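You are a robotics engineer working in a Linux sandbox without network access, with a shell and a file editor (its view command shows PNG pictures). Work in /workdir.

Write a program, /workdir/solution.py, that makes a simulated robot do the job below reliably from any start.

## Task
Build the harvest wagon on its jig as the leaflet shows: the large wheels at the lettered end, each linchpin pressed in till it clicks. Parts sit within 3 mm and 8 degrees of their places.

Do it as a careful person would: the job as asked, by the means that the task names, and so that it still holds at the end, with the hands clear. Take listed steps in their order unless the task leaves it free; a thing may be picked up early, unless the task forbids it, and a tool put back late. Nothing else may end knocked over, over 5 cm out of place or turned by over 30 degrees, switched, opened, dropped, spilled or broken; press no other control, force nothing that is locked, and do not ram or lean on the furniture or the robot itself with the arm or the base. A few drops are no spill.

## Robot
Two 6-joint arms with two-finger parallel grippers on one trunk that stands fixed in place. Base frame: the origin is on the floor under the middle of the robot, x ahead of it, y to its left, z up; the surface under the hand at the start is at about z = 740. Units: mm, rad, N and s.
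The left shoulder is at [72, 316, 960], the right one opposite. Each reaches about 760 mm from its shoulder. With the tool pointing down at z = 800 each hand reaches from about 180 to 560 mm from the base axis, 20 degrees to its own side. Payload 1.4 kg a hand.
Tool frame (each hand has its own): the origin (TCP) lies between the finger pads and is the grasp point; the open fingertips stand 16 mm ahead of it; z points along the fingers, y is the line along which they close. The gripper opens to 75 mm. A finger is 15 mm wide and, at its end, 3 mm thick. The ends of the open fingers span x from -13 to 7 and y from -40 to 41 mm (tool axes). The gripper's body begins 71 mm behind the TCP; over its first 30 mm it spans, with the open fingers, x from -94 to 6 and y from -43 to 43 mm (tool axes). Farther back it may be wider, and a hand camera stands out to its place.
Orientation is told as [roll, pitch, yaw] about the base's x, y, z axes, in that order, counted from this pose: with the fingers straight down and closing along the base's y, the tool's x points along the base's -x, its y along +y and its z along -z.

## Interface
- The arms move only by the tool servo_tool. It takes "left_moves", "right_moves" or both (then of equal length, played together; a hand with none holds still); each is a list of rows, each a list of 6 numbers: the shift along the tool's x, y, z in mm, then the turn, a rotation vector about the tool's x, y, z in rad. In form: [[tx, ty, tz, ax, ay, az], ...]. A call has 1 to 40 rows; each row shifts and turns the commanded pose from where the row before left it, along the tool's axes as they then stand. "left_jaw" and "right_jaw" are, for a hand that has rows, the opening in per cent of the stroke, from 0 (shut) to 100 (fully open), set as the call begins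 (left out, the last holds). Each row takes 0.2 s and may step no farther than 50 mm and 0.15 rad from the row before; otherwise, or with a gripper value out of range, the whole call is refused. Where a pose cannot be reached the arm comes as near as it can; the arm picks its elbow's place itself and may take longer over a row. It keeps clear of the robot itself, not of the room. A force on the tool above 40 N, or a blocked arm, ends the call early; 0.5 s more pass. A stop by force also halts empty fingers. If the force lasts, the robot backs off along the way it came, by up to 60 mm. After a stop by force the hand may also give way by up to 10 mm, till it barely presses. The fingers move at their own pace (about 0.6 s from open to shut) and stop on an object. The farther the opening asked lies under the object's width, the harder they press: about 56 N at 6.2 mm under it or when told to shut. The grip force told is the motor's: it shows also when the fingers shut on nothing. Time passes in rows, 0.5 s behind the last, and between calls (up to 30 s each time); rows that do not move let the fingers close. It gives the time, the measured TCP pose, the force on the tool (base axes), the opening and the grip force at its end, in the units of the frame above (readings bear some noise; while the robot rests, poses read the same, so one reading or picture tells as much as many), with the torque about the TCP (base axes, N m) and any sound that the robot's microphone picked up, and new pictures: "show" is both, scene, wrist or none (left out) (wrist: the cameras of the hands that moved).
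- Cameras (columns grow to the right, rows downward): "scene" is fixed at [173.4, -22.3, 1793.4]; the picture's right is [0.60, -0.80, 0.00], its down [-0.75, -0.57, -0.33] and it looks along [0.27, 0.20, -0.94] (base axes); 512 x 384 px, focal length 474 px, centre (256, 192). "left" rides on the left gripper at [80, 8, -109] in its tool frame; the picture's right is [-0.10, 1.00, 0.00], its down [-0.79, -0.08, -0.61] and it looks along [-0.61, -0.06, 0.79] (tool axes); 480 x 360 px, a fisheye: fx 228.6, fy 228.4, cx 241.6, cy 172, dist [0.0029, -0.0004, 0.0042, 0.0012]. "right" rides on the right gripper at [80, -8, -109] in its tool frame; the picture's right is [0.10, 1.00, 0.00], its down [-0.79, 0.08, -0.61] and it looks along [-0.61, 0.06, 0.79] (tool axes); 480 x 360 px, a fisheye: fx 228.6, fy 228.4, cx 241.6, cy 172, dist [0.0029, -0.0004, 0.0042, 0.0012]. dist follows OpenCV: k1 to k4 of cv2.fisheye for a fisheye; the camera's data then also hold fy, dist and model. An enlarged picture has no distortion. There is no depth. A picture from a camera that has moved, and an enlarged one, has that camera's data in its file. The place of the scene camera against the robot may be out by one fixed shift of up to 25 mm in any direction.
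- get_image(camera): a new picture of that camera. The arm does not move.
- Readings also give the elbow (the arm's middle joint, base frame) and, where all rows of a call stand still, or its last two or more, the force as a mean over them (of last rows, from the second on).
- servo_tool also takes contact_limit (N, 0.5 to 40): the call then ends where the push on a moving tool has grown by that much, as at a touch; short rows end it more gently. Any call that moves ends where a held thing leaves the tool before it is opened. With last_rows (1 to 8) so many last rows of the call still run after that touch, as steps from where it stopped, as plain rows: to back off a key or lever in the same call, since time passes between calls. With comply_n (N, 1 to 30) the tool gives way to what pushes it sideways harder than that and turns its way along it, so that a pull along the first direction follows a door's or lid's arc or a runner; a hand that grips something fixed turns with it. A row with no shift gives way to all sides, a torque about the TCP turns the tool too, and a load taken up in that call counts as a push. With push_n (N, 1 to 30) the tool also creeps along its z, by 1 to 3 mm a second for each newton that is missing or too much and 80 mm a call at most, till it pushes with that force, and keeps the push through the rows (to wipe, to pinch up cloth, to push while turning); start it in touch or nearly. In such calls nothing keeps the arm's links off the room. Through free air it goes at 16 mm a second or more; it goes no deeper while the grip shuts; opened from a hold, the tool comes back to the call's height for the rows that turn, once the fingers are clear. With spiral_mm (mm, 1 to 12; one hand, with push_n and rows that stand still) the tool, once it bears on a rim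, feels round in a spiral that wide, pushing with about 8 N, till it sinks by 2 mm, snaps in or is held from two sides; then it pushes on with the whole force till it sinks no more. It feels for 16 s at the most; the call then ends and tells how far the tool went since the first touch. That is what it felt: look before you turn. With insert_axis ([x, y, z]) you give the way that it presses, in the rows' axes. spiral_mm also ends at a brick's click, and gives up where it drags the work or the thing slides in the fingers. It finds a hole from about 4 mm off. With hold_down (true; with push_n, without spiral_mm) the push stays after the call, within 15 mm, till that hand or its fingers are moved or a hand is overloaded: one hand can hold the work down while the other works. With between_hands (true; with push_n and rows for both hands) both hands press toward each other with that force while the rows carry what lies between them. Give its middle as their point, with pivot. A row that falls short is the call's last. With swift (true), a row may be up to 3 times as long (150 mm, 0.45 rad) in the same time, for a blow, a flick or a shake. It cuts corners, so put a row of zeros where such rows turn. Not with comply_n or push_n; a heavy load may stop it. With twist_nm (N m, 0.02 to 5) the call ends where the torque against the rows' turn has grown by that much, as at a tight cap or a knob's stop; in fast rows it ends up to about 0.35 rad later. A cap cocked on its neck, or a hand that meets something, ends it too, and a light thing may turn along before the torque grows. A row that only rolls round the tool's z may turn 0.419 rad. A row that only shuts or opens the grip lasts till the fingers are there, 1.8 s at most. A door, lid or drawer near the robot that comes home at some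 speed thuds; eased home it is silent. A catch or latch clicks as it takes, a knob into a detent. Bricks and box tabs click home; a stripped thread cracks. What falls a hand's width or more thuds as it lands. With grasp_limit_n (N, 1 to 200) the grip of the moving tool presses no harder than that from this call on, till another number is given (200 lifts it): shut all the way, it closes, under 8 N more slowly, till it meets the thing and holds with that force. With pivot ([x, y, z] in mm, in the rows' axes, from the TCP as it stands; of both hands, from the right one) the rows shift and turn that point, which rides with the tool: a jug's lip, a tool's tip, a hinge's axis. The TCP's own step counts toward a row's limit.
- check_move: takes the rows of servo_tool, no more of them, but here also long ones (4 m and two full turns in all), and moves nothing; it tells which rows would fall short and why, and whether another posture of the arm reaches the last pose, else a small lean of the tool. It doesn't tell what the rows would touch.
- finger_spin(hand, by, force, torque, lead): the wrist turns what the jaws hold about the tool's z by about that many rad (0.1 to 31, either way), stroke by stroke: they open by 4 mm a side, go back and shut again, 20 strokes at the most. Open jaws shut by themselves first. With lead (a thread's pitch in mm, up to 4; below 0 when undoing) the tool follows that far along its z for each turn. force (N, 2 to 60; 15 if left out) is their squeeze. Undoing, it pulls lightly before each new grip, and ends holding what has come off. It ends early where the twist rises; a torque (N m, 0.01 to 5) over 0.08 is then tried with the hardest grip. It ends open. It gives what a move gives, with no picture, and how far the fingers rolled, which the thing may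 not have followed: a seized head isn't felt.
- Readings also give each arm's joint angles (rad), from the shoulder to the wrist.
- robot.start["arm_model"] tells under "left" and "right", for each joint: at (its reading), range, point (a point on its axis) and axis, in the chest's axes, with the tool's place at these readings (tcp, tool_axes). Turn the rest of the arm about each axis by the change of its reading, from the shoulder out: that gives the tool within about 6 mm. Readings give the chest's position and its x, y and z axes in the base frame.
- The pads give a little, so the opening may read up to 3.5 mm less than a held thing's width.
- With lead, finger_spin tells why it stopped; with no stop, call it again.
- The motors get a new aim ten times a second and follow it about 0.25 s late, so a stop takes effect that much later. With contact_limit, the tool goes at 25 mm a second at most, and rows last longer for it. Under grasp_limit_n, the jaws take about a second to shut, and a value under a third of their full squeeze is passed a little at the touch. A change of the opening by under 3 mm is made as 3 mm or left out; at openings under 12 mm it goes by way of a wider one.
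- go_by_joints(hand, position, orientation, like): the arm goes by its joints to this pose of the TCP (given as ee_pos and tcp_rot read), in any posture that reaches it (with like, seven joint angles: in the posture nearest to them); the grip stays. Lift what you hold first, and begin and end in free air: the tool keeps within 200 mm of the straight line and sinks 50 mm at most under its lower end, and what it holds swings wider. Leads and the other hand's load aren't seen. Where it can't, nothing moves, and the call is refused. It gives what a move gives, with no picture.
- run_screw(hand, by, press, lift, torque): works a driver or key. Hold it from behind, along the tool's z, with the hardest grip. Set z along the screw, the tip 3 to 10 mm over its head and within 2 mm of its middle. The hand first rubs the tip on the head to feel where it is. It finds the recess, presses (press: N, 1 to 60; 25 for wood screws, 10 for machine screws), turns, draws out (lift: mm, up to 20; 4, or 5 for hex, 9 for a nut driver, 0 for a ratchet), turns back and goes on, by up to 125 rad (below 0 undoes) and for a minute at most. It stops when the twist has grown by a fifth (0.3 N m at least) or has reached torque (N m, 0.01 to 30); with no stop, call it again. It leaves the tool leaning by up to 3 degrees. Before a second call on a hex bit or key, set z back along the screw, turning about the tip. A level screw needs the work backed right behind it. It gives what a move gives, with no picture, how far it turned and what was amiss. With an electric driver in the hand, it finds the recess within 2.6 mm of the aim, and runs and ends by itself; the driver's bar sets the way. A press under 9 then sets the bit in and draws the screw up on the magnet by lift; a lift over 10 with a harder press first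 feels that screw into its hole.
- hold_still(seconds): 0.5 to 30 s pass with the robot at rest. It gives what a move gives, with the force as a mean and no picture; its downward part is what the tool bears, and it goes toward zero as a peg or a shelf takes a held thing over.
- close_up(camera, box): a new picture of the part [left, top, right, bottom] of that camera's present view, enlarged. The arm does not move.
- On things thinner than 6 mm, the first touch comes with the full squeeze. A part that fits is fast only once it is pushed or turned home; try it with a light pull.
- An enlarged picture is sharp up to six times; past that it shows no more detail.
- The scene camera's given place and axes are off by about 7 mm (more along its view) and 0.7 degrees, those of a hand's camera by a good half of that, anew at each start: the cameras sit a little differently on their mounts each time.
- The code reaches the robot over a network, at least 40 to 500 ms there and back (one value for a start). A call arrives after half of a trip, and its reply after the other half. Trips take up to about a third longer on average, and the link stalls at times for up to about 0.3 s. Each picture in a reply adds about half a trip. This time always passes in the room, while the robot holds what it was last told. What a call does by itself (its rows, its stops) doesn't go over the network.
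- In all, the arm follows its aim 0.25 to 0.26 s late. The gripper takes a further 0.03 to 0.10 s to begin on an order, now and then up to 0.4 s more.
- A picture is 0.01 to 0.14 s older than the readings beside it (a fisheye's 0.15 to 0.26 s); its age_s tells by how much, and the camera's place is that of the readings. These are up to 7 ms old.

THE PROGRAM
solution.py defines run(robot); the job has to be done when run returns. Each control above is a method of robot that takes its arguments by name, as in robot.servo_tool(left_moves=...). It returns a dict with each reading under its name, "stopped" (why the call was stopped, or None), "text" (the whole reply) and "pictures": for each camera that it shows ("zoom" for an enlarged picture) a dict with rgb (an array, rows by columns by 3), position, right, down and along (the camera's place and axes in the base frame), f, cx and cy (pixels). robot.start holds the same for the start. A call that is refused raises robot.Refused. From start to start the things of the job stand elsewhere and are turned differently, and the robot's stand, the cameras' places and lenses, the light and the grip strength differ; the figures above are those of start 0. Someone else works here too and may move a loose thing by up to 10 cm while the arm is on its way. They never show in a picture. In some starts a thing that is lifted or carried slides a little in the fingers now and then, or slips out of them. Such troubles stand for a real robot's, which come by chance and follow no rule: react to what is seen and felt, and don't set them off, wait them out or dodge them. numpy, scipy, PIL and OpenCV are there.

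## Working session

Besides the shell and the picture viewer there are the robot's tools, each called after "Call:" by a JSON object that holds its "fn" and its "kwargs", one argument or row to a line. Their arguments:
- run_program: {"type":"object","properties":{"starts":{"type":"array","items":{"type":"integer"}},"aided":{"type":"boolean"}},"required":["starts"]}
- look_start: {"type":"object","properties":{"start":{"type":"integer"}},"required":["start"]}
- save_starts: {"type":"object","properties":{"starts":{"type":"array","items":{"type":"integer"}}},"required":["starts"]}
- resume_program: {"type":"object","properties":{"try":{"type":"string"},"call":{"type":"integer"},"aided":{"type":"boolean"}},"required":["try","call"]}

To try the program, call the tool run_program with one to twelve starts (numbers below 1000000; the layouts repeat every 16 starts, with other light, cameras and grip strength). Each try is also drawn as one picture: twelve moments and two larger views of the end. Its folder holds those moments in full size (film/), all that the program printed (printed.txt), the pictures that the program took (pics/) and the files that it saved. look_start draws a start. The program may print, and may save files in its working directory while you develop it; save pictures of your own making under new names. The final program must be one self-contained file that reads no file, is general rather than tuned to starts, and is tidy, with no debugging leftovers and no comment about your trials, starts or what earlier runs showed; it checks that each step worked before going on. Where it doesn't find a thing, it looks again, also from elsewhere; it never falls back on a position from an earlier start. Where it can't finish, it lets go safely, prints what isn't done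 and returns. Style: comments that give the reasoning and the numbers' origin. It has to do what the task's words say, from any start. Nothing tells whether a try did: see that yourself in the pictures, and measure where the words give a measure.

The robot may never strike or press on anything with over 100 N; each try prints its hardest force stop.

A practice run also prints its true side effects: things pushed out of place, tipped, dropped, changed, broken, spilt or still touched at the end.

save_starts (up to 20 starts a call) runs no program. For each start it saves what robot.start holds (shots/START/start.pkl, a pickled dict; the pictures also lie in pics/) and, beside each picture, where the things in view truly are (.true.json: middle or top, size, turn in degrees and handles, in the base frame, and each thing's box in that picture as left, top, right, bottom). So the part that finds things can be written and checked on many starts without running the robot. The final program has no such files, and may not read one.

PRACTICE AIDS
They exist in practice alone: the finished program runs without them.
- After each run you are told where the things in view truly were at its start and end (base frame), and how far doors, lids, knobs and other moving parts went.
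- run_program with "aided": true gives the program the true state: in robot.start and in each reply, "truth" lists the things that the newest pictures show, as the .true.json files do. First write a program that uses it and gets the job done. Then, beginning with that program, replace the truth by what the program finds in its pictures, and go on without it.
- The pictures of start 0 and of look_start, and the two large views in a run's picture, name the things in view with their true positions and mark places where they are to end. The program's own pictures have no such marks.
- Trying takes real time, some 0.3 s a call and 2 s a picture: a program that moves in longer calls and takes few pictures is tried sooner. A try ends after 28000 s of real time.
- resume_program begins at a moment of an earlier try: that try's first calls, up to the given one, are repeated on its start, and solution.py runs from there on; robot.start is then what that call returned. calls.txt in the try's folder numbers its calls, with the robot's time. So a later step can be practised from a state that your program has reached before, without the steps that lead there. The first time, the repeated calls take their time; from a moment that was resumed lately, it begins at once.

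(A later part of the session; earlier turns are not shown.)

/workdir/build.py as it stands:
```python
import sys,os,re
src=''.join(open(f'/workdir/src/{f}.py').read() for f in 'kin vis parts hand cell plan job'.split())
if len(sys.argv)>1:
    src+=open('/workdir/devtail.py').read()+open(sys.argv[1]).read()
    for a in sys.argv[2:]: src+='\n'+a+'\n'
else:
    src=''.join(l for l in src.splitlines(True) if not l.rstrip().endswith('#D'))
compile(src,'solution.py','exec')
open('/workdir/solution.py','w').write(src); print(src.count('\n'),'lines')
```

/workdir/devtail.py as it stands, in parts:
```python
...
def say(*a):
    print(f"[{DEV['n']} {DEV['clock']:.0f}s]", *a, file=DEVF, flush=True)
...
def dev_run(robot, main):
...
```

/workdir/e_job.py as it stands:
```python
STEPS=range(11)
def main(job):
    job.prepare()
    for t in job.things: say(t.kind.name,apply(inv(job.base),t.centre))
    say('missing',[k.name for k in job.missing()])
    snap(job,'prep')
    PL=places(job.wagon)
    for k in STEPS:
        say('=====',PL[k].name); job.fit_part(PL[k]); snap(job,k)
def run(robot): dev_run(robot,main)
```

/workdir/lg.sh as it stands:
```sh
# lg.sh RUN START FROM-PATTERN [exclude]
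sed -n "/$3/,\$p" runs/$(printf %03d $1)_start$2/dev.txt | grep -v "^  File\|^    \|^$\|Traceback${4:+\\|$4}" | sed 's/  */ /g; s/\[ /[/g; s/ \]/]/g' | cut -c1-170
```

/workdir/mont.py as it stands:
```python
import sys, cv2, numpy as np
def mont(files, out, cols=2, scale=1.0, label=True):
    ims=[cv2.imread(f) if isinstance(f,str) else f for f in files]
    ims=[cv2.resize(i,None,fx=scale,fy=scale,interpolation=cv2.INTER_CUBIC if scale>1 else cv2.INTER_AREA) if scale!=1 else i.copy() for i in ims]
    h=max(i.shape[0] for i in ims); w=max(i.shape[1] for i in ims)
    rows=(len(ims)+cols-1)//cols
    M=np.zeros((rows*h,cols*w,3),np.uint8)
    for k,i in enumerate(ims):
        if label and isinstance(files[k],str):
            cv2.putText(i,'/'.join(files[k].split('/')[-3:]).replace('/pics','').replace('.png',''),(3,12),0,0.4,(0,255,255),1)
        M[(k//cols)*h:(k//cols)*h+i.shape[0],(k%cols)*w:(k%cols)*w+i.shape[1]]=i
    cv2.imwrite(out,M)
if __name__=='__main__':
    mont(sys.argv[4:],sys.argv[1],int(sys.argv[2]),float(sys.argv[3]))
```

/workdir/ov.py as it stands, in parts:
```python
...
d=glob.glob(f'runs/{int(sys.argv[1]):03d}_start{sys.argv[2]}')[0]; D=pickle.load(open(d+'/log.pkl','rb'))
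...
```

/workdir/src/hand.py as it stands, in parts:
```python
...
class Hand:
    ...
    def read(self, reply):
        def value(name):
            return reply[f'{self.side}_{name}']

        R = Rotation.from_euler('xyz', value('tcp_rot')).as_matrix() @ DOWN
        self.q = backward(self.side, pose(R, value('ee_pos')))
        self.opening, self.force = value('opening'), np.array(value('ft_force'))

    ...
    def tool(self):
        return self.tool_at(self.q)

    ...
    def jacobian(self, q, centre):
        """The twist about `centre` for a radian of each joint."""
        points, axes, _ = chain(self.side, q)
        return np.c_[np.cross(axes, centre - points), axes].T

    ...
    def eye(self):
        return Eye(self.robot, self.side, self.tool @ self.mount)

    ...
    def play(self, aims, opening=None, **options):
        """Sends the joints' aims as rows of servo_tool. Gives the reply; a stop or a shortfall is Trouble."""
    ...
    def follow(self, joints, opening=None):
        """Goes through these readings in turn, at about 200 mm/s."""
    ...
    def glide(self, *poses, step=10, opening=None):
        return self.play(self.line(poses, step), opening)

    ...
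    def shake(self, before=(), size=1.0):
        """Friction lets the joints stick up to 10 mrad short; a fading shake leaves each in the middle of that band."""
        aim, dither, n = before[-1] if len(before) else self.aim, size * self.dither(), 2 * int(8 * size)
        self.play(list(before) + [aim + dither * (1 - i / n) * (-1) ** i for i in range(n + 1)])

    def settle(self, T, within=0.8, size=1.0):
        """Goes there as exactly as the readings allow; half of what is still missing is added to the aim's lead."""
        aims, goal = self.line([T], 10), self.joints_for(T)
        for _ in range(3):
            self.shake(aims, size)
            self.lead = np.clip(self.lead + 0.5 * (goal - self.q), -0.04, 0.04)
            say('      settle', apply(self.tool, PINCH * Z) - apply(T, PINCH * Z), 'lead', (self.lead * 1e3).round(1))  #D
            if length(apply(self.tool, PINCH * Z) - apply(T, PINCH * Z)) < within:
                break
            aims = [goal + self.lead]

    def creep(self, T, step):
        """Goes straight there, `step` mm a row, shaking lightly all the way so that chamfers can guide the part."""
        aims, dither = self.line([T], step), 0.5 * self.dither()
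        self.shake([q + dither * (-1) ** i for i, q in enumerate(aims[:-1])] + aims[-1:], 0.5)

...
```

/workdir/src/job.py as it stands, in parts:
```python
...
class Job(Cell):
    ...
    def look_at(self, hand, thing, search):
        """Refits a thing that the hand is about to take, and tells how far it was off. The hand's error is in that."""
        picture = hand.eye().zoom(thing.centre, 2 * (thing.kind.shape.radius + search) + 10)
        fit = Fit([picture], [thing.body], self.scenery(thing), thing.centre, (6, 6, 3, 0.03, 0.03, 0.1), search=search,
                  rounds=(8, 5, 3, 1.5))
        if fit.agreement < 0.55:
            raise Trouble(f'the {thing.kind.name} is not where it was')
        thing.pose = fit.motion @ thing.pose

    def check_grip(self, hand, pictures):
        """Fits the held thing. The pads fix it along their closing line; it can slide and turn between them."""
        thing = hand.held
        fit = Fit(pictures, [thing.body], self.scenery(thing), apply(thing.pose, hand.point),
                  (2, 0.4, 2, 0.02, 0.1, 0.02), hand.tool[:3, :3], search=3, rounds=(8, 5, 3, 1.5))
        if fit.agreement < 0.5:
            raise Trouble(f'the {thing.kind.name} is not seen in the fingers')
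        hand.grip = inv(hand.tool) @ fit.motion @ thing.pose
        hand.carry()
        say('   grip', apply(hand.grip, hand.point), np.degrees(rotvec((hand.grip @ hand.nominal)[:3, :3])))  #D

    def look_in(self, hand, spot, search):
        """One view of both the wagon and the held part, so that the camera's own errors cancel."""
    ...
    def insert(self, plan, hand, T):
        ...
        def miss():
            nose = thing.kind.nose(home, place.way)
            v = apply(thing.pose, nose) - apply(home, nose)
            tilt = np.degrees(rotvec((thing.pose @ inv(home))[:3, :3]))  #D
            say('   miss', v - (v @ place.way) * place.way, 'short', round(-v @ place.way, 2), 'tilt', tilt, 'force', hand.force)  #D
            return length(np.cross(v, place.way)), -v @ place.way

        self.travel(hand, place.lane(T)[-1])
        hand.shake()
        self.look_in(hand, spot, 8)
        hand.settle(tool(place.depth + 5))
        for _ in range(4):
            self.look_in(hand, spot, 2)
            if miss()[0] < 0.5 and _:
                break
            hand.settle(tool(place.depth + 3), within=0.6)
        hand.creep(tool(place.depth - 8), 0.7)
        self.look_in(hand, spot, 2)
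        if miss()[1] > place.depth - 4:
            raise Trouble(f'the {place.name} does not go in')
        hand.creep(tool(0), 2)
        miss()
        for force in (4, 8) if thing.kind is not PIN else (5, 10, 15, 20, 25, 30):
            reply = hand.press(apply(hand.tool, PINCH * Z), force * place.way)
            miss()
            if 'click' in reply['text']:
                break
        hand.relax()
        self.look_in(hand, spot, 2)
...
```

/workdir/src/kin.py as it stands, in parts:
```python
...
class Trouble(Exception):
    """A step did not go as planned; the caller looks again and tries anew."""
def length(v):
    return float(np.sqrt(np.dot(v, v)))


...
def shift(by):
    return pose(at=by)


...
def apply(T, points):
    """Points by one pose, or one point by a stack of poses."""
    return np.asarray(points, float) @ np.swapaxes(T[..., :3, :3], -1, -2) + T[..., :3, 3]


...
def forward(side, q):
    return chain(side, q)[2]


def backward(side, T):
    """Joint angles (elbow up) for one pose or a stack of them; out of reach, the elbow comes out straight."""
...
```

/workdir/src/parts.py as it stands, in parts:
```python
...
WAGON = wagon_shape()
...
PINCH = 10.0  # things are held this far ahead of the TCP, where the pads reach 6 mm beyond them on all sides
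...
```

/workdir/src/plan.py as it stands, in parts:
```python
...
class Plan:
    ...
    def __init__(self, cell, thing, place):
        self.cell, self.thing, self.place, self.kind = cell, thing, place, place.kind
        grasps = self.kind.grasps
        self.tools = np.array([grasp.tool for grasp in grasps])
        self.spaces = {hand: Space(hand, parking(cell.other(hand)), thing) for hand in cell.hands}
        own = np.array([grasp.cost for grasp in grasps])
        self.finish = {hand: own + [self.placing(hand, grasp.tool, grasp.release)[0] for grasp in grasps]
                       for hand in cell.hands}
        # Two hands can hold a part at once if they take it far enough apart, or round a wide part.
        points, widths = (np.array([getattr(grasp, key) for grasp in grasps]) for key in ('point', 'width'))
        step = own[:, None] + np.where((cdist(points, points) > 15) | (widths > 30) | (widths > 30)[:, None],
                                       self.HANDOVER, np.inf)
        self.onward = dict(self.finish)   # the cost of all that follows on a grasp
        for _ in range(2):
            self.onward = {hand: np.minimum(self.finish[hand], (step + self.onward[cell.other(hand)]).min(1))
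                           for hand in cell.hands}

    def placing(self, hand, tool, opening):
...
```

```bash
cd /workdir; cat > e_fr.py <<'E'
def main(job):
    rng=np.random.default_rng(1); h=job.hands[0]
    q0=np.array([0.63,0.52,1.70,0.77,1.66,-0.97]); h.follow([q0]); say(forward('left',q0)[:3,3])
    J=h.jacobian(q0,apply(forward('left',q0),PINCH*Z))[:3]; say(J)
    def tip(): return apply(forward('left',h.q),PINCH*Z)
    for j in range(5):
        e=np.eye(6)[j]; out=[]
        def moved(p): d=tip()-p; a=d@J[:,j]/(J[:,j]@J[:,j]); return f'{a*1e3:.1f}({length(d-a*J[:,j]):.1f})'
        for s in (4,7,10,13,16,22,30):
            h.shake([q0],.8); p=tip(); h.play([q0+e*s/1e3]); out.append(f'{s}:'+moved(p))
        say('J',j+1,'steps',*out); out=[]
        for s in range(32,54,2): h.play([q0+e*s/1e3]); out.append(f'{s}:'+moved(p))
        say('   more',*out); out=[]
        for s in range(50,20,-3): h.play([q0+e*s/1e3]); out.append(f'{s}:'+moved(p))
        say('   back',*out)
def run(robot): dev_run(robot,main)
E
python3 build.py e_fr.py; python3 ov.py 15 9 3 1 157 161 165; tail -30 runs/015_start9/dev.txt | grep fit
```

```text
1572 lines
2
[154 334s]   fit LARGE look_at pics [154] agree 0.87 n 204/234 move [-1.13 -2.69 -0.8 ] [-0.42 -0.01 -0.55] sd [0.26 0.73 0.75]
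[157 348s]   fit PIN look_at pics [157] agree 0.81 n 103/136 move [-3.4  -1.82  0.25] [ 0.16 -0.36 -0.36] sd [0.3  0.3  0.86]
[160 357s]   fit PIN look_at pics [160] agree 0.70 n 82/128 move [-0.33 -0.02  0.42] [ 0.25 -0.25  0.17] sd [0.43 0.38 0.92]
[165 366s]   fit PIN check_grip pics [165] agree 0.00 n 0/0 move [0. 0. 0.] [0. 0. 0.] sd [1.3  1.57 2.  ]
    say('=====',PL[k].name); job.fit_part(PL[k]); snap(job,k)
  File "solution.py", line 1486, in fit_part
```

Call:
{"fn": "run_program", "kwargs": {
  "starts": [0]
}}

```text
start 0: the program ran to its end; ended at 256 s after 176 calls; force stops 0; side effects: none; picture: runs/016_start0/film.png
truly, at the start (base frame, mm): large wheel middle [469.0, 406.0, 775.0], turned 160.0 degrees; small wheel middle [572.0, 368.0, 769.0], turned -20.0 degrees; stake side middle [544.0, 442.0, 769.0], turned -110.0 degrees; large wheel middle [410.0, 33.0, 775.0], turned 178.0 degrees; small wheel middle [520.0, 30.0, 769.0], turned -2.0 degrees; stake side middle [466.0, -28.0, 769.0], turned -92.0 degrees; wagon pumpkin middle [507.0, -170.0, 766.0], turned -131.0 degrees; linchpin middle [299.0, 202.0, 757.0], turned -98.0 degrees; linchpin middle [436.0, 300.0, 745.0], turned -118.0 degrees; linchpin middle [351.0, 225.0, 745.0], turned -82.0 degrees; linchpin middle [321.0, 61.0, 745.0], turned 103.0 degrees; brown kit box inner wall middle [430.0, -318.0, 741.0], turned to 0.0 degrees (shut 90.0, open 0.0); brown kit box wall top middle [430.0, -345.0, 741.0], turned to -0.0 degrees (shut 90.0, open 0.0); brown kit box front wall middle [430.0, -373.0, 741.0], turned to -0.0 degrees (shut 90.0, open 0.0); brown kit box right front ear middle [319.0, -371.0, 741.0], turned to -0.0 degrees (shut 90.0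, open 0.0); brown kit box left front ear middle [541.0, -371.0, 741.0], turned to -0.0 degrees (shut 90.0, open 0.0)
truly, at the end (base frame, mm): large wheel middle [469.0, 406.0, 775.0], turned 160.0 degrees; small wheel middle [572.0, 368.0, 769.0], turned -20.0 degrees; stake side middle [544.0, 442.0, 769.0], turned -110.0 degrees; large wheel middle [410.0, 33.0, 775.0], turned 178.0 degrees; small wheel middle [520.0, 30.0, 769.0], turned -2.0 degrees; stake side middle [466.0, -28.0, 769.0], turned -92.0 degrees; wagon pumpkin middle [507.0, -170.0, 766.0], turned -131.0 degrees; linchpin middle [299.0, 202.0, 757.0], turned -98.0 degrees; linchpin middle [436.0, 300.0, 745.0], turned -118.0 degrees; linchpin middle [351.0, 225.0, 745.0], turned -82.0 degrees; linchpin middle [321.0, 61.0, 745.0], turned 103.0 degrees; wagon bed middle [508.0, 170.0, 805.0], turned -90.0 degrees; brown kit box inner wall middle [430.0, -318.0, 741.0], turned to 0.0 degrees (shut 90.0, open 0.0); brown kit box wall top middle [430.0, -345.0, 741.0], turned to -0.0 degrees (shut 90.0, open 0.0); linchpin block middle [296.0, 180.0, 748.0], turned -98.0 degrees; brown kit box front wall middle [430.0, -373.0, 741.0], turned to -0.0 degrees (shut 90.0, open 0.0)
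truly, parts that move: brown kit box inner wall turns from 90 (shut) to 0 (open) degrees: 0 at the start, 0 to 0 on the way, 0 at the end; brown kit box wall top turns from 90 (shut) to 0 (open) degrees: -0 at the start, -0 to -0 on the way, -0 at the end; brown kit box front wall turns from 90 (shut) to 0 (open) degrees: -0 at the start, -0 to -0 on the way, -0 at the end; brown kit box right front ear turns from 90 (shut) to 0 (open) degrees: -0 at the start, -0 to -0 on the way, -0 at the end; brown kit box left front ear turns from 90 (shut) to 0 (open) degrees: -0 at the start, -0 to -0 on the way, -0 at the end
```

```bash
cd /workdir; cat runs/016_start*/dev.txt | cut -d']' -f2-
```

```text
 [408.16 109.22 851.33]
 [[-190.94  -95.76 -280.88 -199.82   95.22  -43.32]

]
 J 1 steps 4:1.9(0.1) 7:5.1(0.2) 10:6.6(0.3) 13:9.4(0.2) 16:14.7(0.7) 22:17.6(0.3) 30:24.2(0.8)
    more 32:30.2(0.8) 34:33.9(0.2) 36:38.2(0.1) 38:38.5(0.2) 40:38.3(0.1) 42:40.8(0.5) 44:43.5(0.2) 46:45.8(0.2) 48:47.8(0.1) 50:50.5(0.2) 52:50.4(0.3)
    back 50:49.3(0.4) 47:47.9(0.2) 44:46.0(0.4) 41:44.9(0.3) 38:40.8(0.3) 35:38.0(0.5) 32:34.2(0.3) 29:30.7(0.2) 26:27.3(0.5) 23:25.3(0.7)
 J 2 steps 4:2.1(0.3) 7:2.8(0.2) 10:1.1(0.4) 13:4.2(0.6) 16:5.4(1.0) 22:14.0(0.6) 30:21.5(0.4)
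    more 32:21.1(0.8) 34:21.2(0.9) 36:24.9(0.4) 38:28.8(1.3) 40:30.8(1.4) 42:30.9(1.5) 44:39.4(1.8) 46:39.2(1.4) 48:39.6(1.0) 50:44.7(1.2) 52:45.2(1.2)
    back 50:44.8(1.2) 47:44.8(1.0) 44:44.6(1.1) 41:43.9(0.2) 38:43.8(0.4) 35:43.1(0.8) 32:37.2(1.5) 29:36.1(0.7) 26:33.6(0.8) 23:23.6(0.5)
 J 3 steps 4:0.4(1.4) 7:10.7(1.3) 10:9.3(1.2) 13:10.3(0.7) 16:16.2(0.3) 22:13.8(0.6) 30:27.7(0.4)
    more 32:29.7(0.9) 34:32.8(2.0) 36:33.3(0.8) 38:35.9(1.4) 40:37.6(1.6) 42:42.3(1.5) 44:41.7(1.5) 46:43.1(1.4) 48:49.4(2.9) 50:49.4(1.3) 52:55.5(0.5)
    back 50:52.4(1.7) 47:49.1(1.2) 44:47.6(0.9) 41:44.1(1.2) 38:38.6(1.2) 35:35.2(1.5) 32:35.0(1.1) 29:29.1(1.6) 26:29.8(1.7) 23:29.5(1.2)
 J 4 steps 4:5.3(1.8) 7:2.2(0.2) 10:11.8(0.4) 13:7.6(0.9) 16:7.2(0.4) 22:20.5(0.7) 30:27.6(0.2)
    more 32:27.6(0.5) 34:27.6(0.5) 36:36.7(0.6) 38:37.1(0.6) 40:46.1(1.6) 42:46.8(1.0) 44:50.8(1.3) 46:50.7(1.2) 48:52.1(1.1) 50:51.9(0.9) 52:51.9(0.9)
    back 50:51.5(1.0) 47:51.2(1.1) 44:45.3(0.2) 41:42.8(0.5) 38:42.1(0.6) 35:36.2(0.8) 32:36.6(1.1) 29:28.7(1.3) 26:29.1(0.8) 23:29.2(0.6)
 J 5 steps 4:4.2(0.3) 7:3.4(0.4) 10:5.5(0.9) 13:7.1(0.6) 16:11.9(0.3) 22:15.1(1.0) 30:30.8(0.4)
    more 32:33.1(0.2) 34:33.1(0.2) 36:35.0(1.1) 38:34.4(1.1) 40:36.8(1.0) 42:37.9(1.0) 44:37.9(1.0) 46:48.0(0.9) 48:43.8(0.8) 50:50.1(1.0) 52:49.0(0.7)
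    back 50:49.0(0.7) 47:48.9(0.7) 44:49.1(0.5) 41:48.3(0.5) 38:48.3(0.5) 35:43.8(0.9) 32:44.1(0.9) 29:40.0(0.9) 26:38.4(0.9) 23:37.1(0.8)
 real 123 cpu 1 pictures 0
```

View /workdir/v/a.png

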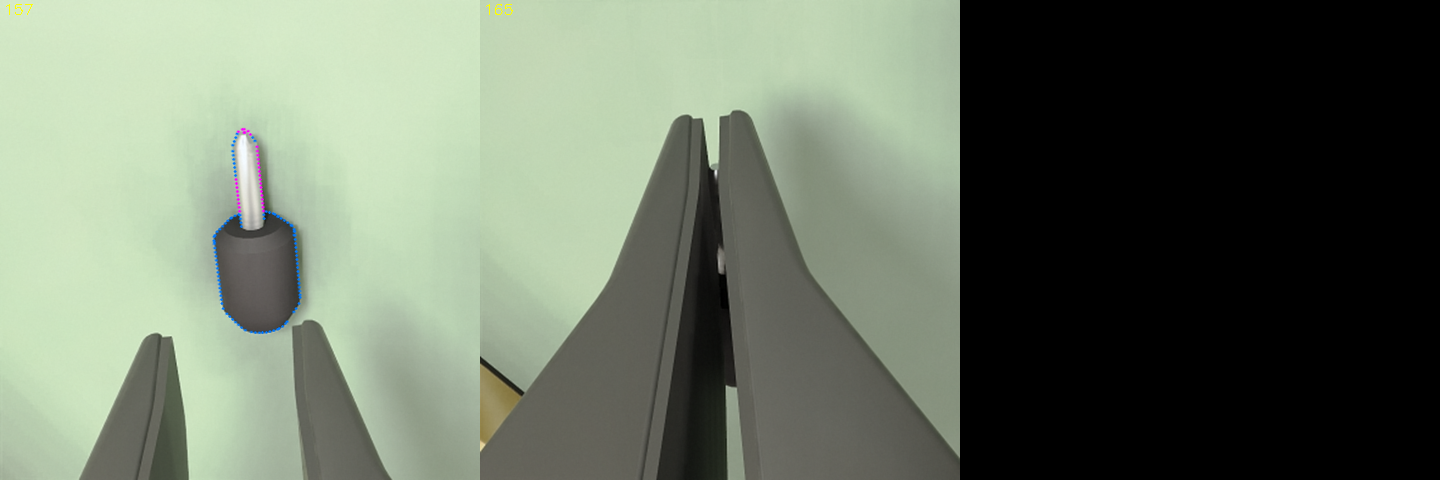

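```bash
cd /workdir; cat > e_fr.py <<'E'
def main(job):
    rng=np.random.default_rng(1); h=job.hands[0]
    q0=np.array([0.63,0.52,1.70,0.77,1.66,-0.97]); h.follow([q0]); T0=forward('left',q0)
    def err(): return ' '.join(f'{v:.1f}' for v in forward('left',h.q)[:3,3]-h.command[:3,3])
    def go(d,n=1): h.play([backward('left',shift(d)@T0)]*n)
    for d in ((0,0,30),(30,0,0),(0,30,0)):
        for name,n,k in (('1row',1,6),('10rows',10,4),('hold',0,3)):
            go(d,2); go((0,0,0)); out=[err()]
            for i in range(k):
                if n: go((0,0,0),n)
                else: job.read(job.robot.hold_still(seconds=2))
                out.append(err())
            say(d,name,' | '.join(out))
    for d in (-Z,X,Y):
        go(-10*d,2); out=[]
        for i in range(14): go((-9.5+.5*i)*d); out.append(err())
        say('half mm steps',d,' | '.join(out))
def run(robot): dev_run(robot,main)
E
python3 build.py e_fr.py
```

```text
1574 lines
```

Call:
{"fn": "run_program", "kwargs": {
  "starts": [0]
}}

```text
start 0: the program ran to its end; ended at 138 s after 103 calls; force stops 0; side effects: none; picture: runs/017_start0/film.png
truly, at the start (base frame, mm): large wheel middle [469.0, 406.0, 775.0], turned 160.0 degrees; small wheel middle [572.0, 368.0, 769.0], turned -20.0 degrees; stake side middle [544.0, 442.0, 769.0], turned -110.0 degrees; large wheel middle [410.0, 33.0, 775.0], turned 178.0 degrees; small wheel middle [520.0, 30.0, 769.0], turned -2.0 degrees; stake side middle [466.0, -28.0, 769.0], turned -92.0 degrees; wagon pumpkin middle [507.0, -170.0, 766.0], turned -131.0 degrees; linchpin middle [299.0, 202.0, 757.0], turned -98.0 degrees; linchpin middle [436.0, 300.0, 745.0], turned -118.0 degrees; linchpin middle [351.0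, 225.0, 745.0], turned -82.0 degrees; linchpin middle [321.0, 61.0, 745.0], turned 103.0 degrees; brown kit box inner wall middle [430.0, -318.0, 741.0], turned to 0.0 degrees (shut 90.0, open 0.0); brown kit box wall top middle [430.0, -345.0, 741.0], turned to -0.0 degrees (shut 90.0, open 0.0); brown kit box front wall middle [430.0, -373.0, 741.0], turned to -0.0 degrees (shut 90.0, open 0.0); brown kit box right front ear middle [319.0, -371.0, 741.0], turned to -0.0 degrees (shut 90.0, open 0.0); brown kit box left front ear middle [541.0, -371.0, 741.0], turned to -0.0 degrees (shut 90.0, open 0.0)
truly, at the end (base frame, mm): large wheel middle [469.0, 406.0, 775.0], turned 160.0 degrees; small wheel middle [572.0, 368.0, 769.0], turned -20.0 degrees; stake side middle [544.0, 442.0, 769.0], turned -110.0 degrees; large wheel middle [410.0, 33.0, 775.0], turned 178.0 degrees; small wheel middle [520.0, 30.0, 769.0], turned -2.0 degrees; stake side middle [466.0, -28.0, 769.0], turned -92.0 degrees; wagon pumpkin middle [507.0, -170.0, 766.0], turned -131.0 degrees; linchpin middle [299.0, 202.0, 757.0], turned -98.0 degrees; linchpin middle [436.0, 300.0, 745.0], turned -118.0 degrees; linchpin middle [351.0, 225.0, 745.0], turned -82.0 degrees; linchpin middle [321.0, 61.0, 745.0], turned 103.0 degrees; wagon bed middle [508.0, 170.0, 805.0], turned -90.0 degrees; brown kit box inner wall middle [430.0, -318.0, 741.0], turned to 0.0 degrees (shut 90.0, open 0.0); brown kit box wall top middle [430.0, -345.0, 741.0], turned to -0.0 degrees (shut 90.0, open 0.0); wheel rack middle [467.0, 1.0, 748.0], turned -92.0 degrees; linchpin block middle [296.0, 180.0, 748.0], turned -98.0 degrees
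truly, parts that move: brown kit box inner wall turns from 90 (shut) to 0 (open) degrees: 0 at the start, 0 to 0 on the way, 0 at the end; brown kit box wall top turns from 90 (shut) to 0 (open) degrees: -0 at the start, -0 to -0 on the way, -0 at the end; brown kit box front wall turns from 90 (shut) to 0 (open) degrees: -0 at the start, -0 to -0 on the way, -0 at the end; brown kit box right front ear turns from 90 (shut) to 0 (open) degrees: -0 at the start, -0 to -0 on the way, -0 at the end; brown kit box left front ear turns from 90 (shut) to 0 (open) degrees: -0 at the start, -0 to -0 on the way, -0 at the end
```

```bash
cd /workdir; cat runs/017_start*/dev.txt | cut -d']' -f2-
```

```text
 (0, 0, 30) 1row 0.7 0.5 7.0 | 0.1 1.2 5.9 | 0.1 1.2 5.9 | -0.0 1.2 5.9 | -0.0 1.2 5.8 | -0.0 1.2 5.8 | -0.0 1.2 5.8
 (0, 0, 30) 10rows 2.3 0.9 4.6 | 1.2 1.3 3.8 | 1.2 1.4 3.7 | 1.1 1.4 3.6 | 1.1 1.5 3.5
 (0, 0, 30) hold -1.1 -0.8 6.2 | -1.0 -0.6 5.9 | -1.1 -0.5 5.8 | -1.2 -0.5 5.7
 (30, 0, 0) 1row -2.0 -0.3 -2.3 | -2.1 -0.1 -2.7 | -2.1 -0.1 -2.7 | -2.1 -0.1 -2.7 | -2.1 -0.1 -2.7 | -2.2 -0.1 -2.7 | -2.2 -0.1 -2.7
 (30, 0, 0) 10rows 1.2 -0.3 -2.7 | 1.0 -0.0 -3.0 | 0.9 -0.0 -3.0 | 0.8 -0.0 -3.0 | 0.7 -0.0 -3.0
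 (30, 0, 0) hold 1.2 1.6 -1.1 | 1.1 1.9 -1.4 | 1.1 1.9 -1.4 | 1.0 1.9 -1.3
 (0, 30, 0) 1row 1.3 2.0 4.0 | 1.4 1.8 4.2 | 1.5 1.8 4.2 | 1.5 1.8 4.2 | 1.5 1.8 4.2 | 1.5 1.8 4.2 | 1.5 1.8 4.2
 (0, 30, 0) 10rows 1.1 0.4 0.7 | 1.3 0.3 0.9 | 1.3 0.2 0.9 | 1.4 0.2 0.9 | 1.4 0.1 0.9
 (0, 30, 0) hold 1.0 -1.1 3.5 | 1.3 -1.3 3.0 | 1.3 -1.3 3.0 | 1.3 -1.4 3.0
 half mm steps [-0. -0. -1.] -0.3 -0.6 -2.1 | -0.6 -0.9 -1.3 | -0.4 -0.7 -1.0 | -0.6 -0.8 -0.3 | -0.8 -0.7 -0.8 | -0.8 -0.2 -0.3 | -1.0 -0.5 0.1 | -0.3 -0.6 0.4 | -0.3 -1.0 0.9 | 0.2 -1.3 1.2 | 0.2 -1.3 1.7 | -0.2 -0.8 0.9 | -0.2 -0.9 1.3 | 0.1 -1.1 1.6
 half mm steps [1. 0. 0.] -1.1 0.5 -3.4 | -1.6 0.5 -3.3 | -1.9 0.8 -3.3 | -2.4 0.8 -3.3 | -1.7 0.4 -2.3 | -1.8 0.0 -2.0 | -1.6 -0.3 -1.4 | -1.8 0.7 -1.3 | -0.9 -1.2 0.3 | -1.2 -1.0 0.3 | -1.8 -1.0 0.3 | -2.3 -1.1 0.3 | -1.6 -1.1 0.7 | -2.1 -1.1 0.7
 half mm steps [0. 1. 0.] -0.4 0.1 1.7 | -0.2 -0.3 2.0 | -0.3 -0.6 2.1 | -0.5 -1.4 2.0 | 0.2 -0.9 2.0 | -0.2 -1.6 2.2 | 0.1 -1.6 2.3 | 0.2 -1.8 2.1 | -0.2 -1.8 1.4 | -0.1 -2.3 1.2 | -1.4 -1.5 0.2 | -1.5 -2.1 0.0 | -1.5 -2.5 0.0 | -1.7 -2.2 -0.5
 real 67 cpu 1 pictures 0
```

```bash
cd /workdir
python3 - <<'E'
p='/workdir/src/hand.py'; s=open(p).read()
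s=s.replace('''        for _ in range(3):
            self.shake(aims, size)
            self.lead = np.clip(self.lead + 0.5 * (goal - self.q), -0.04, 0.04)
''','''        for _ in range(2):
            self.shake(aims, size)
            self.lead = np.clip(self.lead + 0.35 * (goal - self.q), -0.04, 0.04)
''').replace("within=0.8, size=1.0","within=1.3, size=1.0").replace("half of what is still","a third of what is still")
open(p,'w').write(s)
p='/workdir/src/job.py'; s=open(p).read()
s=s.replace("if fit.agreement < 0.5:\n            raise Trouble(f'the {thing.kind.name} is not seen in the fingers')","if fit.expected < 30:\n            return\n        if fit.agreement < 0.4:\n            raise Trouble(f'the {thing.kind.name} is not seen in the fingers')")
s=s.replace('''        for _ in range(4):
            self.look_in(hand, spot, 2)
            if miss()[0] < 0.5 and _:
                break
            hand.settle(tool(place.depth + 3), within=0.6)
        hand.creep(tool(place.depth - 8), 0.7)
        self.look_in(hand, spot, 2)
        if miss()[1] > place.depth - 4:
            raise Trouble(f'the {place.name} does not go in')
''','''        for attempt in range(4):
            self.look_in(hand, spot, 2)
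            miss()
            hand.creep(tool(place.depth - 10), 0.6)
            self.look_in(hand, spot, 3)
            off, short = miss()
            if short < place.depth - 3 and off < 2:
                break
            say('   NOT IN')  #D
            hand.glide(tool(place.depth + 6), step=4)
            hand.settle(tool(place.depth + 4))
        else:
            raise Trouble(f'the {place.name} does not go in')
''').replace("hand.settle(tool(place.depth + 5))","hand.settle(tool(place.depth + 4))")
s=s.replace("        if fit.agreement < 0.55:\n            raise Trouble(f'the {thing.kind.name} is not where","        if fit.agreement < 0.45:\n            raise Trouble(f'the {thing.kind.name} is not where")
open(p,'w').write(s)
E
python3 build.py e_job.py 'STEPS=[2,3,6,7]'
```

```text
1574 lines
```

Call:
{"fn": "run_program", "kwargs": {
  "starts": [0,9]
}}

```text
start 0: the program ran to its end; ended at 252 s after 131 calls; force stops 0; side effects: wg body was pushed out of place; wg pin front l is still touched; picture: runs/018_start0/film.png
truly, at the start (base frame, mm): large wheel middle [469.0, 406.0, 775.0], turned 160.0 degrees; small wheel middle [572.0, 368.0, 769.0], turned -20.0 degrees; stake side middle [544.0, 442.0, 769.0], turned -110.0 degrees; large wheel middle [410.0, 33.0, 775.0], turned 178.0 degrees; small wheel middle [520.0, 30.0, 769.0], turned -2.0 degrees; stake side middle [466.0, -28.0, 769.0], turned -92.0 degrees; wagon pumpkin middle [507.0, -170.0, 766.0], turned -131.0 degrees; linchpin middle [299.0, 202.0, 757.0], turned -98.0 degrees; linchpin middle [436.0, 300.0, 745.0], turned -118.0 degrees; linchpin middle [351.0, 225.0, 745.0], turned -82.0 degrees; linchpin middle [321.0, 61.0, 745.0], turned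 103.0 degrees; brown kit box inner wall middle [430.0, -318.0, 741.0], turned to 0.0 degrees (shut 90.0, open 0.0); brown kit box wall top middle [430.0, -345.0, 741.0], turned to -0.0 degrees (shut 90.0, open 0.0); brown kit box front wall middle [430.0, -373.0, 741.0], turned to -0.0 degrees (shut 90.0, open 0.0); brown kit box right front ear middle [319.0, -371.0, 741.0], turned to -0.0 degrees (shut 90.0, open 0.0); brown kit box left front ear middle [541.0, -371.0, 741.0], turned to -0.0 degrees (shut 90.0, open 0.0)
truly, at the end (base frame, mm): small wheel middle [572.0, 368.0, 769.0], turned -20.0 degrees; stake side middle [544.0, 442.0, 769.0], turned -110.0 degrees; large wheel middle [410.0, 33.0, 775.0], turned 178.0 degrees; small wheel middle [520.0, 30.0, 769.0], turned -2.0 degrees; stake side middle [466.0, -28.0, 769.0], turned -92.0 degrees; wagon pumpkin middle [507.0, -170.0, 766.0], turned -131.0 degrees; linchpin middle [299.0, 202.0, 757.0], turned -98.0 degrees; linchpin middle [419.0, 241.0, 752.0], turned 136.0 degrees; linchpin middle [351.0, 225.0, 745.0], turned -82.0 degrees; linchpin middle [321.0, 61.0, 745.0], turned 103.0 degrees; wagon bed middle [505.0, 191.0, 819.0], turned -92.0 degrees; linchpin block middle [296.0, 180.0, 748.0], turned -98.0 degrees; wheel rack middle [533.0, 414.0, 748.0], turned -110.0 degrees; wheel rack middle [467.0, 1.0, 748.0], turned -92.0 degrees; brown kit box right front ear middle [319.0, -371.0, 741.0], turned to -0.0 degrees (shut 90.0, open 0.0); brown kit box inner wall middle [430.0, -318.0, 741.0], turned to 0.0 degrees (shut 90.0, open 0.0)
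truly, parts that move: brown kit box inner wall turns from 90 (shut) to 0 (open) degrees: 0 at the start, 0 to 0 on the way, 0 at the end; brown kit box wall top turns from 90 (shut) to 0 (open) degrees: -0 at the start, -0 to -0 on the way, -0 at the end; brown kit box front wall turns from 90 (shut) to 0 (open) degrees: -0 at the start, -0 to -0 on the way, -0 at the end; brown kit box right front ear turns from 90 (shut) to 0 (open) degrees: -0 at the start, -0 to -0 on the way, -0 at the end; brown kit box left front ear turns from 90 (shut) to 0 (open) degrees: -0 at the start, -0 to -0 on the way, -0 at the end; brown kit box right side turns from 90 (shut) to 0 (open) degrees: 0 at the start, 0 to 0 on the way, 0 at the end
CRASH <run_path>.Trouble: the wagon is not seen well enough

start 9: the program ran to its end; ended at 101 s after 68 calls; force stops 0; side effects: none; picture: runs/018_start9/film.png
truly, at the start (base frame, mm): large wheel middle [468.0, 234.0, 775.0], turned 173.0 degrees; small wheel middle [577.0, 222.0, 769.0], turned -7.0 degrees; stake side middle [532.0, 287.0, 769.0], turned -97.0 degrees; large wheel middle [389.0, -66.0, 775.0], turned 172.0 degrees; small wheel middle [498.0, -82.0, 769.0], turned -8.0 degrees; stake side middle [438.0, -134.0, 769.0], turned -98.0 degrees; wagon pumpkin middle [610.0, -155.0, 766.0], turned -173.0 degrees; linchpin middle [316.0, 224.0, 745.0], turned 47.0 degrees; linchpin middle [366.0, 261.0, 745.0], turned -129.0 degrees; linchpin middle [261.0, 26.0, 745.0], turned 169.0 degrees; linchpin middle [288.0, -73.0, 745.0], turned -131.0 degrees; brown kit box right front ear middle [319.0, -471.0, 741.0], turned to -0.0 degrees (shut 90.0, open 0.0); brown kit box inner wall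 middle [430.0, -418.0, 741.0], turned to 0.0 degrees (shut 90.0, open 0.0); brown kit box wall top middle [430.0, -445.0, 741.0], turned to -0.0 degrees (shut 90.0, open 0.0); brown kit box front wall middle [430.0, -473.0, 741.0], turned to -0.0 degrees (shut 90.0, open 0.0); brown kit box right side middle [319.0, -578.0, 741.0], turned to 0.0 degrees (shut 90.0, open 0.0)
truly, at the end (base frame, mm): large wheel middle [468.0, 234.0, 775.0], turned 173.0 degrees; small wheel middle [577.0, 222.0, 769.0], turned -7.0 degrees; stake side middle [532.0, 287.0, 769.0], turned -97.0 degrees; large wheel middle [389.0, -66.0, 775.0], turned 172.0 degrees; small wheel middle [498.0, -82.0, 769.0], turned -8.0 degrees; stake side middle [438.0, -134.0, 769.0], turned -98.0 degrees; wagon pumpkin middle [610.0, -155.0, 766.0], turned -173.0 degrees; linchpin middle [316.0, 224.0, 745.0], turned 47.0 degrees; linchpin middle [366.0, 261.0, 745.0], turned -129.0 degrees; linchpin middle [261.0, 26.0, 745.0], turned 169.0 degrees; linchpin middle [288.0, -73.0, 745.0], turned -131.0 degrees; wheel rack middle [442.0, -104.0, 748.0], turned -98.0 degrees; wagon bed middle [508.0, 70.0, 805.0], turned -90.0 degrees; linchpin block middle [320.0, 70.0, 748.0], turned -90.0 degrees; wheel rack middle [529.0, 257.0, 748.0], turned -97.0 degrees; brown kit box inner wall middle [430.0, -418.0, 741.0], turned to 0.0 degrees (shut 90.0, open 0.0)
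truly, parts that move: brown kit box right front ear turns from 90 (shut) to 0 (open) degrees: -0 at the start, -0 to -0 on the way, -0 at the end; brown kit box inner wall turns from 90 (shut) to 0 (open) degrees: 0 at the start, 0 to 0 on the way, 0 at the end; brown kit box wall top turns from 90 (shut) to 0 (open) degrees: -0 at the start, -0 to -0 on the way, -0 at the end; brown kit box front wall turns from 90 (shut) to 0 (open) degrees: -0 at the start, -0 to -0 on the way, -0 at the end; brown kit box right side turns from 90 (shut) to 0 (open) degrees: 0 at the start, 0 to 0 on the way, 0 at the end
CRASH <run_path>.Trouble: the linchpin cannot be brought to its place
```

```bash
cd /workdir; ./lg.sh 18 0 missing 'settle'; ./lg.sh 18 9 missing 'settle'
```

```text
[66 89s] missing []
[66 89s] ===== rear left linchpin
[66 89s] pick linchpin [448.11 301.63 745.27] left lean 8.0 [0. 0. 7.5] 11
[70 104s] fit PIN look_at pics [70] agree 0.81 n 99/129 move [-4.53 0.43 0.92] [0.42 0. 0.08] sd [0.41 0.35 1.03]
[73 114s] fit PIN look_at pics [73] agree 0.68 n 97/151 move [-0.65 0.4 0.25] [0.25 0.03 0.12] sd [0.42 0.36 0.89]
[74 117s] at [-0.52 0.38 -1.04 0. -0. -0.]
[75 118s] opening 9.2 11
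[77 120s] fit PIN check_grip pics [77] agree 0.94 n 105/114 move [-0.52 -1.23 -1.32] [-0.23 0.1 0.1] sd [0.37 0.36 0.75]
[77 120s] grip [2.83 0.05 14.32] [0.02 0.23 -0.13]
[77 120s] hand over [365. 0. 888.66] leans [np.float64(30.0), np.float64(40.0)] [-0. -0. -9.] 3.2
[81 135s] fit PIN check_grip pics [81] agree 0.68 n 75/109 move [0.02 -0.09 -0.26] [-0.19 0.26 0.1] sd [0.06 0.12 1.05]
[81 135s] grip [2.7 0.1 14.55] [0. -0.05 -0.31]
[84 144s] fit PIN hand_over pics [84] agree 0.63 n 35/56 move [-3.3 -1.14 -0.67] [-0.05 -0.21 0.13] sd [0.59 2.5 1.65]
[86 149s] fit PIN hand_over pics [86] agree 0.84 n 81/96 move [-0.17 -0.6 -0.1] [-0. -0.05 -0.09] sd [0.4 1.57 1.03]
[89 158s] fit PIN hand_over pics [89] agree 0.91 n 95/104 move [0.13 0.76 -0.7] [-0.01 -0.09 0.03] sd [0.38 1.33 0.79]
[90 161s] at [-0.89 0.36 -0.12 -0. -0. -0.]
[91 163s] opening 1.5 3.2
[95 174s] fit PIN check_grip pics [95] agree 0.90 n 115/128 move [-0.24 1.15 -1.57] [0.6 -0.72 -0.35] sd [0.12 0.64 0.45]
[95 174s] grip [1.53 -0.13 14.96] [-0.01 -0.96 -0.28]
[95 174s] hand over [372.33 -6.99 886.76] leans [np.float64(47.0), np.float64(45.0)] [0. 0. 7.5] 11
[98 183s] fit PIN check_grip pics [98] agree 0.89 n 115/129 move [0.02 0.13 -0.21] [0.58 0.07 0.12] sd [0.08 0.33 0.62]
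[98 183s] grip [1.44 -0.08 15.19] [-0.12 -0.4 -0.45]
[101 192s] fit PIN hand_over pics [101] agree 0.91 n 31/39 move [2.17 0.59 1.59] [-0.07 -0.04 0.02] sd [1.9 3.04 1.3]
[103 197s] fit PIN hand_over pics [103] agree 0.91 n 31/41 move [0.63 -2.5 -1.02] [-0.11 -0.11 0.04] sd [1.13 1.95 0.79]
[105 202s] fit PIN hand_over pics [105] agree 0.95 n 23/35 move [0.17 0.41 0.07] [-0.02 0.04 -0.08] sd [1.22 2.1 0.74]
[106 205s] at [-0.28 -0.16 -0.99 0. -0. 0.]
[107 206s] opening 9.5 11
[111 213s] fit PIN check_grip pics [111] agree 0.84 n 38/57 move [-0.05 -0. -1.03] [-0.66 -0.4 0.01] sd [0.86 1.53 0.36]
[111 213s] grip [2.24 0.02 13.73] [0.06 -0.77 0.01]
[111 213s] insert rear left linchpin left lean 16.0 q [-0.09 0.62 1.85 0.7 1.32 1.32]
[115 224s] fit WAGON look_in pics [114, 115] agree 0.92 n 451/498 move [-3.72 0.51 -0.56] [0.15 0.01 0.05] sd [0.04 0.07 0.26]
[115 224s] fit PIN check_grip pics [115] agree 1.00 n 38/38 move [0. -0.04 -0.06] [0.21 0.07 0.01] sd [0.22 0.54 1.69]
[115 224s] grip [2.26 0.01 13.8] [-0.04 -0.97 -0.03]
[118 230s] fit WAGON look_in pics [117, 118] agree 0.94 n 395/416 move [-0.31 -0.56 0.46] [-0.16 0.06 -0.11] sd [0.07 0.16 0.77]
[118 230s] fit PIN check_grip pics [118] agree 0.86 n 30/35 move [0.02 0.02 -0.02] [0.01 0.03 -0.] sd [0.22 0.54 1.7]
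[118 230s] grip [2.24 -0. 13.82] [-0.07 -0.98 -0.04]
[118 230s] miss [-0.13 -0.01 0.] short 16.59 tilt [0.1 0.23 0.18] force [-0.9 -0.2 -0.3]
[121 238s] fit WAGON look_in pics [120, 121] agree 0.95 n 376/398 move [0.16 -0.57 -1.19] [-1.46 0.02 -0.07] sd [0.08 0.17 0.8]
[121 238s] fit PIN check_grip pics [121] agree 1.00 n 36/36 move [-0.01 0.08 -0.07] [-0.1 0.04 -0.01] sd [0.23 0.57 1.69]
[121 238s] grip [2.14 0.02 13.86] [-0.1 -0.88 -0.04]
[121 238s] miss [0.07 -0.2 0.] short 9.21 tilt [0.8 -0.17 0.] force [0. 0.7 1.5]
[122 242s] miss [0.18 -0.74 0.] short 7.6 tilt [-0.61 -0.14 0.] force [-0.2 0.8 3.1]
[123 243s] miss [-0.97 1.04 0.] short 6.77 tilt [-0.41 0.09 0.03] force [0.1 -0.8 3.3]
[124 244s] miss [-3.12 1.51 0.] short -0.04 tilt [-0.16 0.61 -0.12] force [-3.8 -4.3 7.9]
[125 245s] miss [-2.6 2.81 0.] short -4.28 tilt [0.21 0.67 0.12] force [0.2 -1.8 9.4]
[126 246s] miss [-2.45 2.98 0.] short -8.77 tilt [0.77 0.82 0.32] force [4.7 0.8 14.]
[127 247s] TEXT ['heard: snap'] None
[127 247s] miss [-4.13 2.58 0.] short -31.76 tilt [2.25 1.19 0.35] force [6.1 -1.1 8.3]
[128 248s] miss [-4.38 5.89 0.] short -37.37 tilt [3.48 1.2 0.84] force [2.3 0.8 25.9]
[131 251s] fit WAGON look_in pics [130, 131] agree 0.08 n 16/415 move [-2.02 -2.76 2.3] [-0.17 -0.41 -0.53] sd [0.3 0.84 2.08]
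<run_path>.Trouble: the wagon is not seen well enough
[131 251s] real 220 cpu 16 pictures 69
[68 100s] missing []
[68 100s] ===== rear left linchpin
<run_path>.Trouble: the linchpin cannot be brought to its place
[68 100s] real 86 cpu 14 pictures 50
```

```bash
cd /workdir
python3 ov.py 18 0 3 1 117 118 120 121 130p 131p
```

```text
6
```

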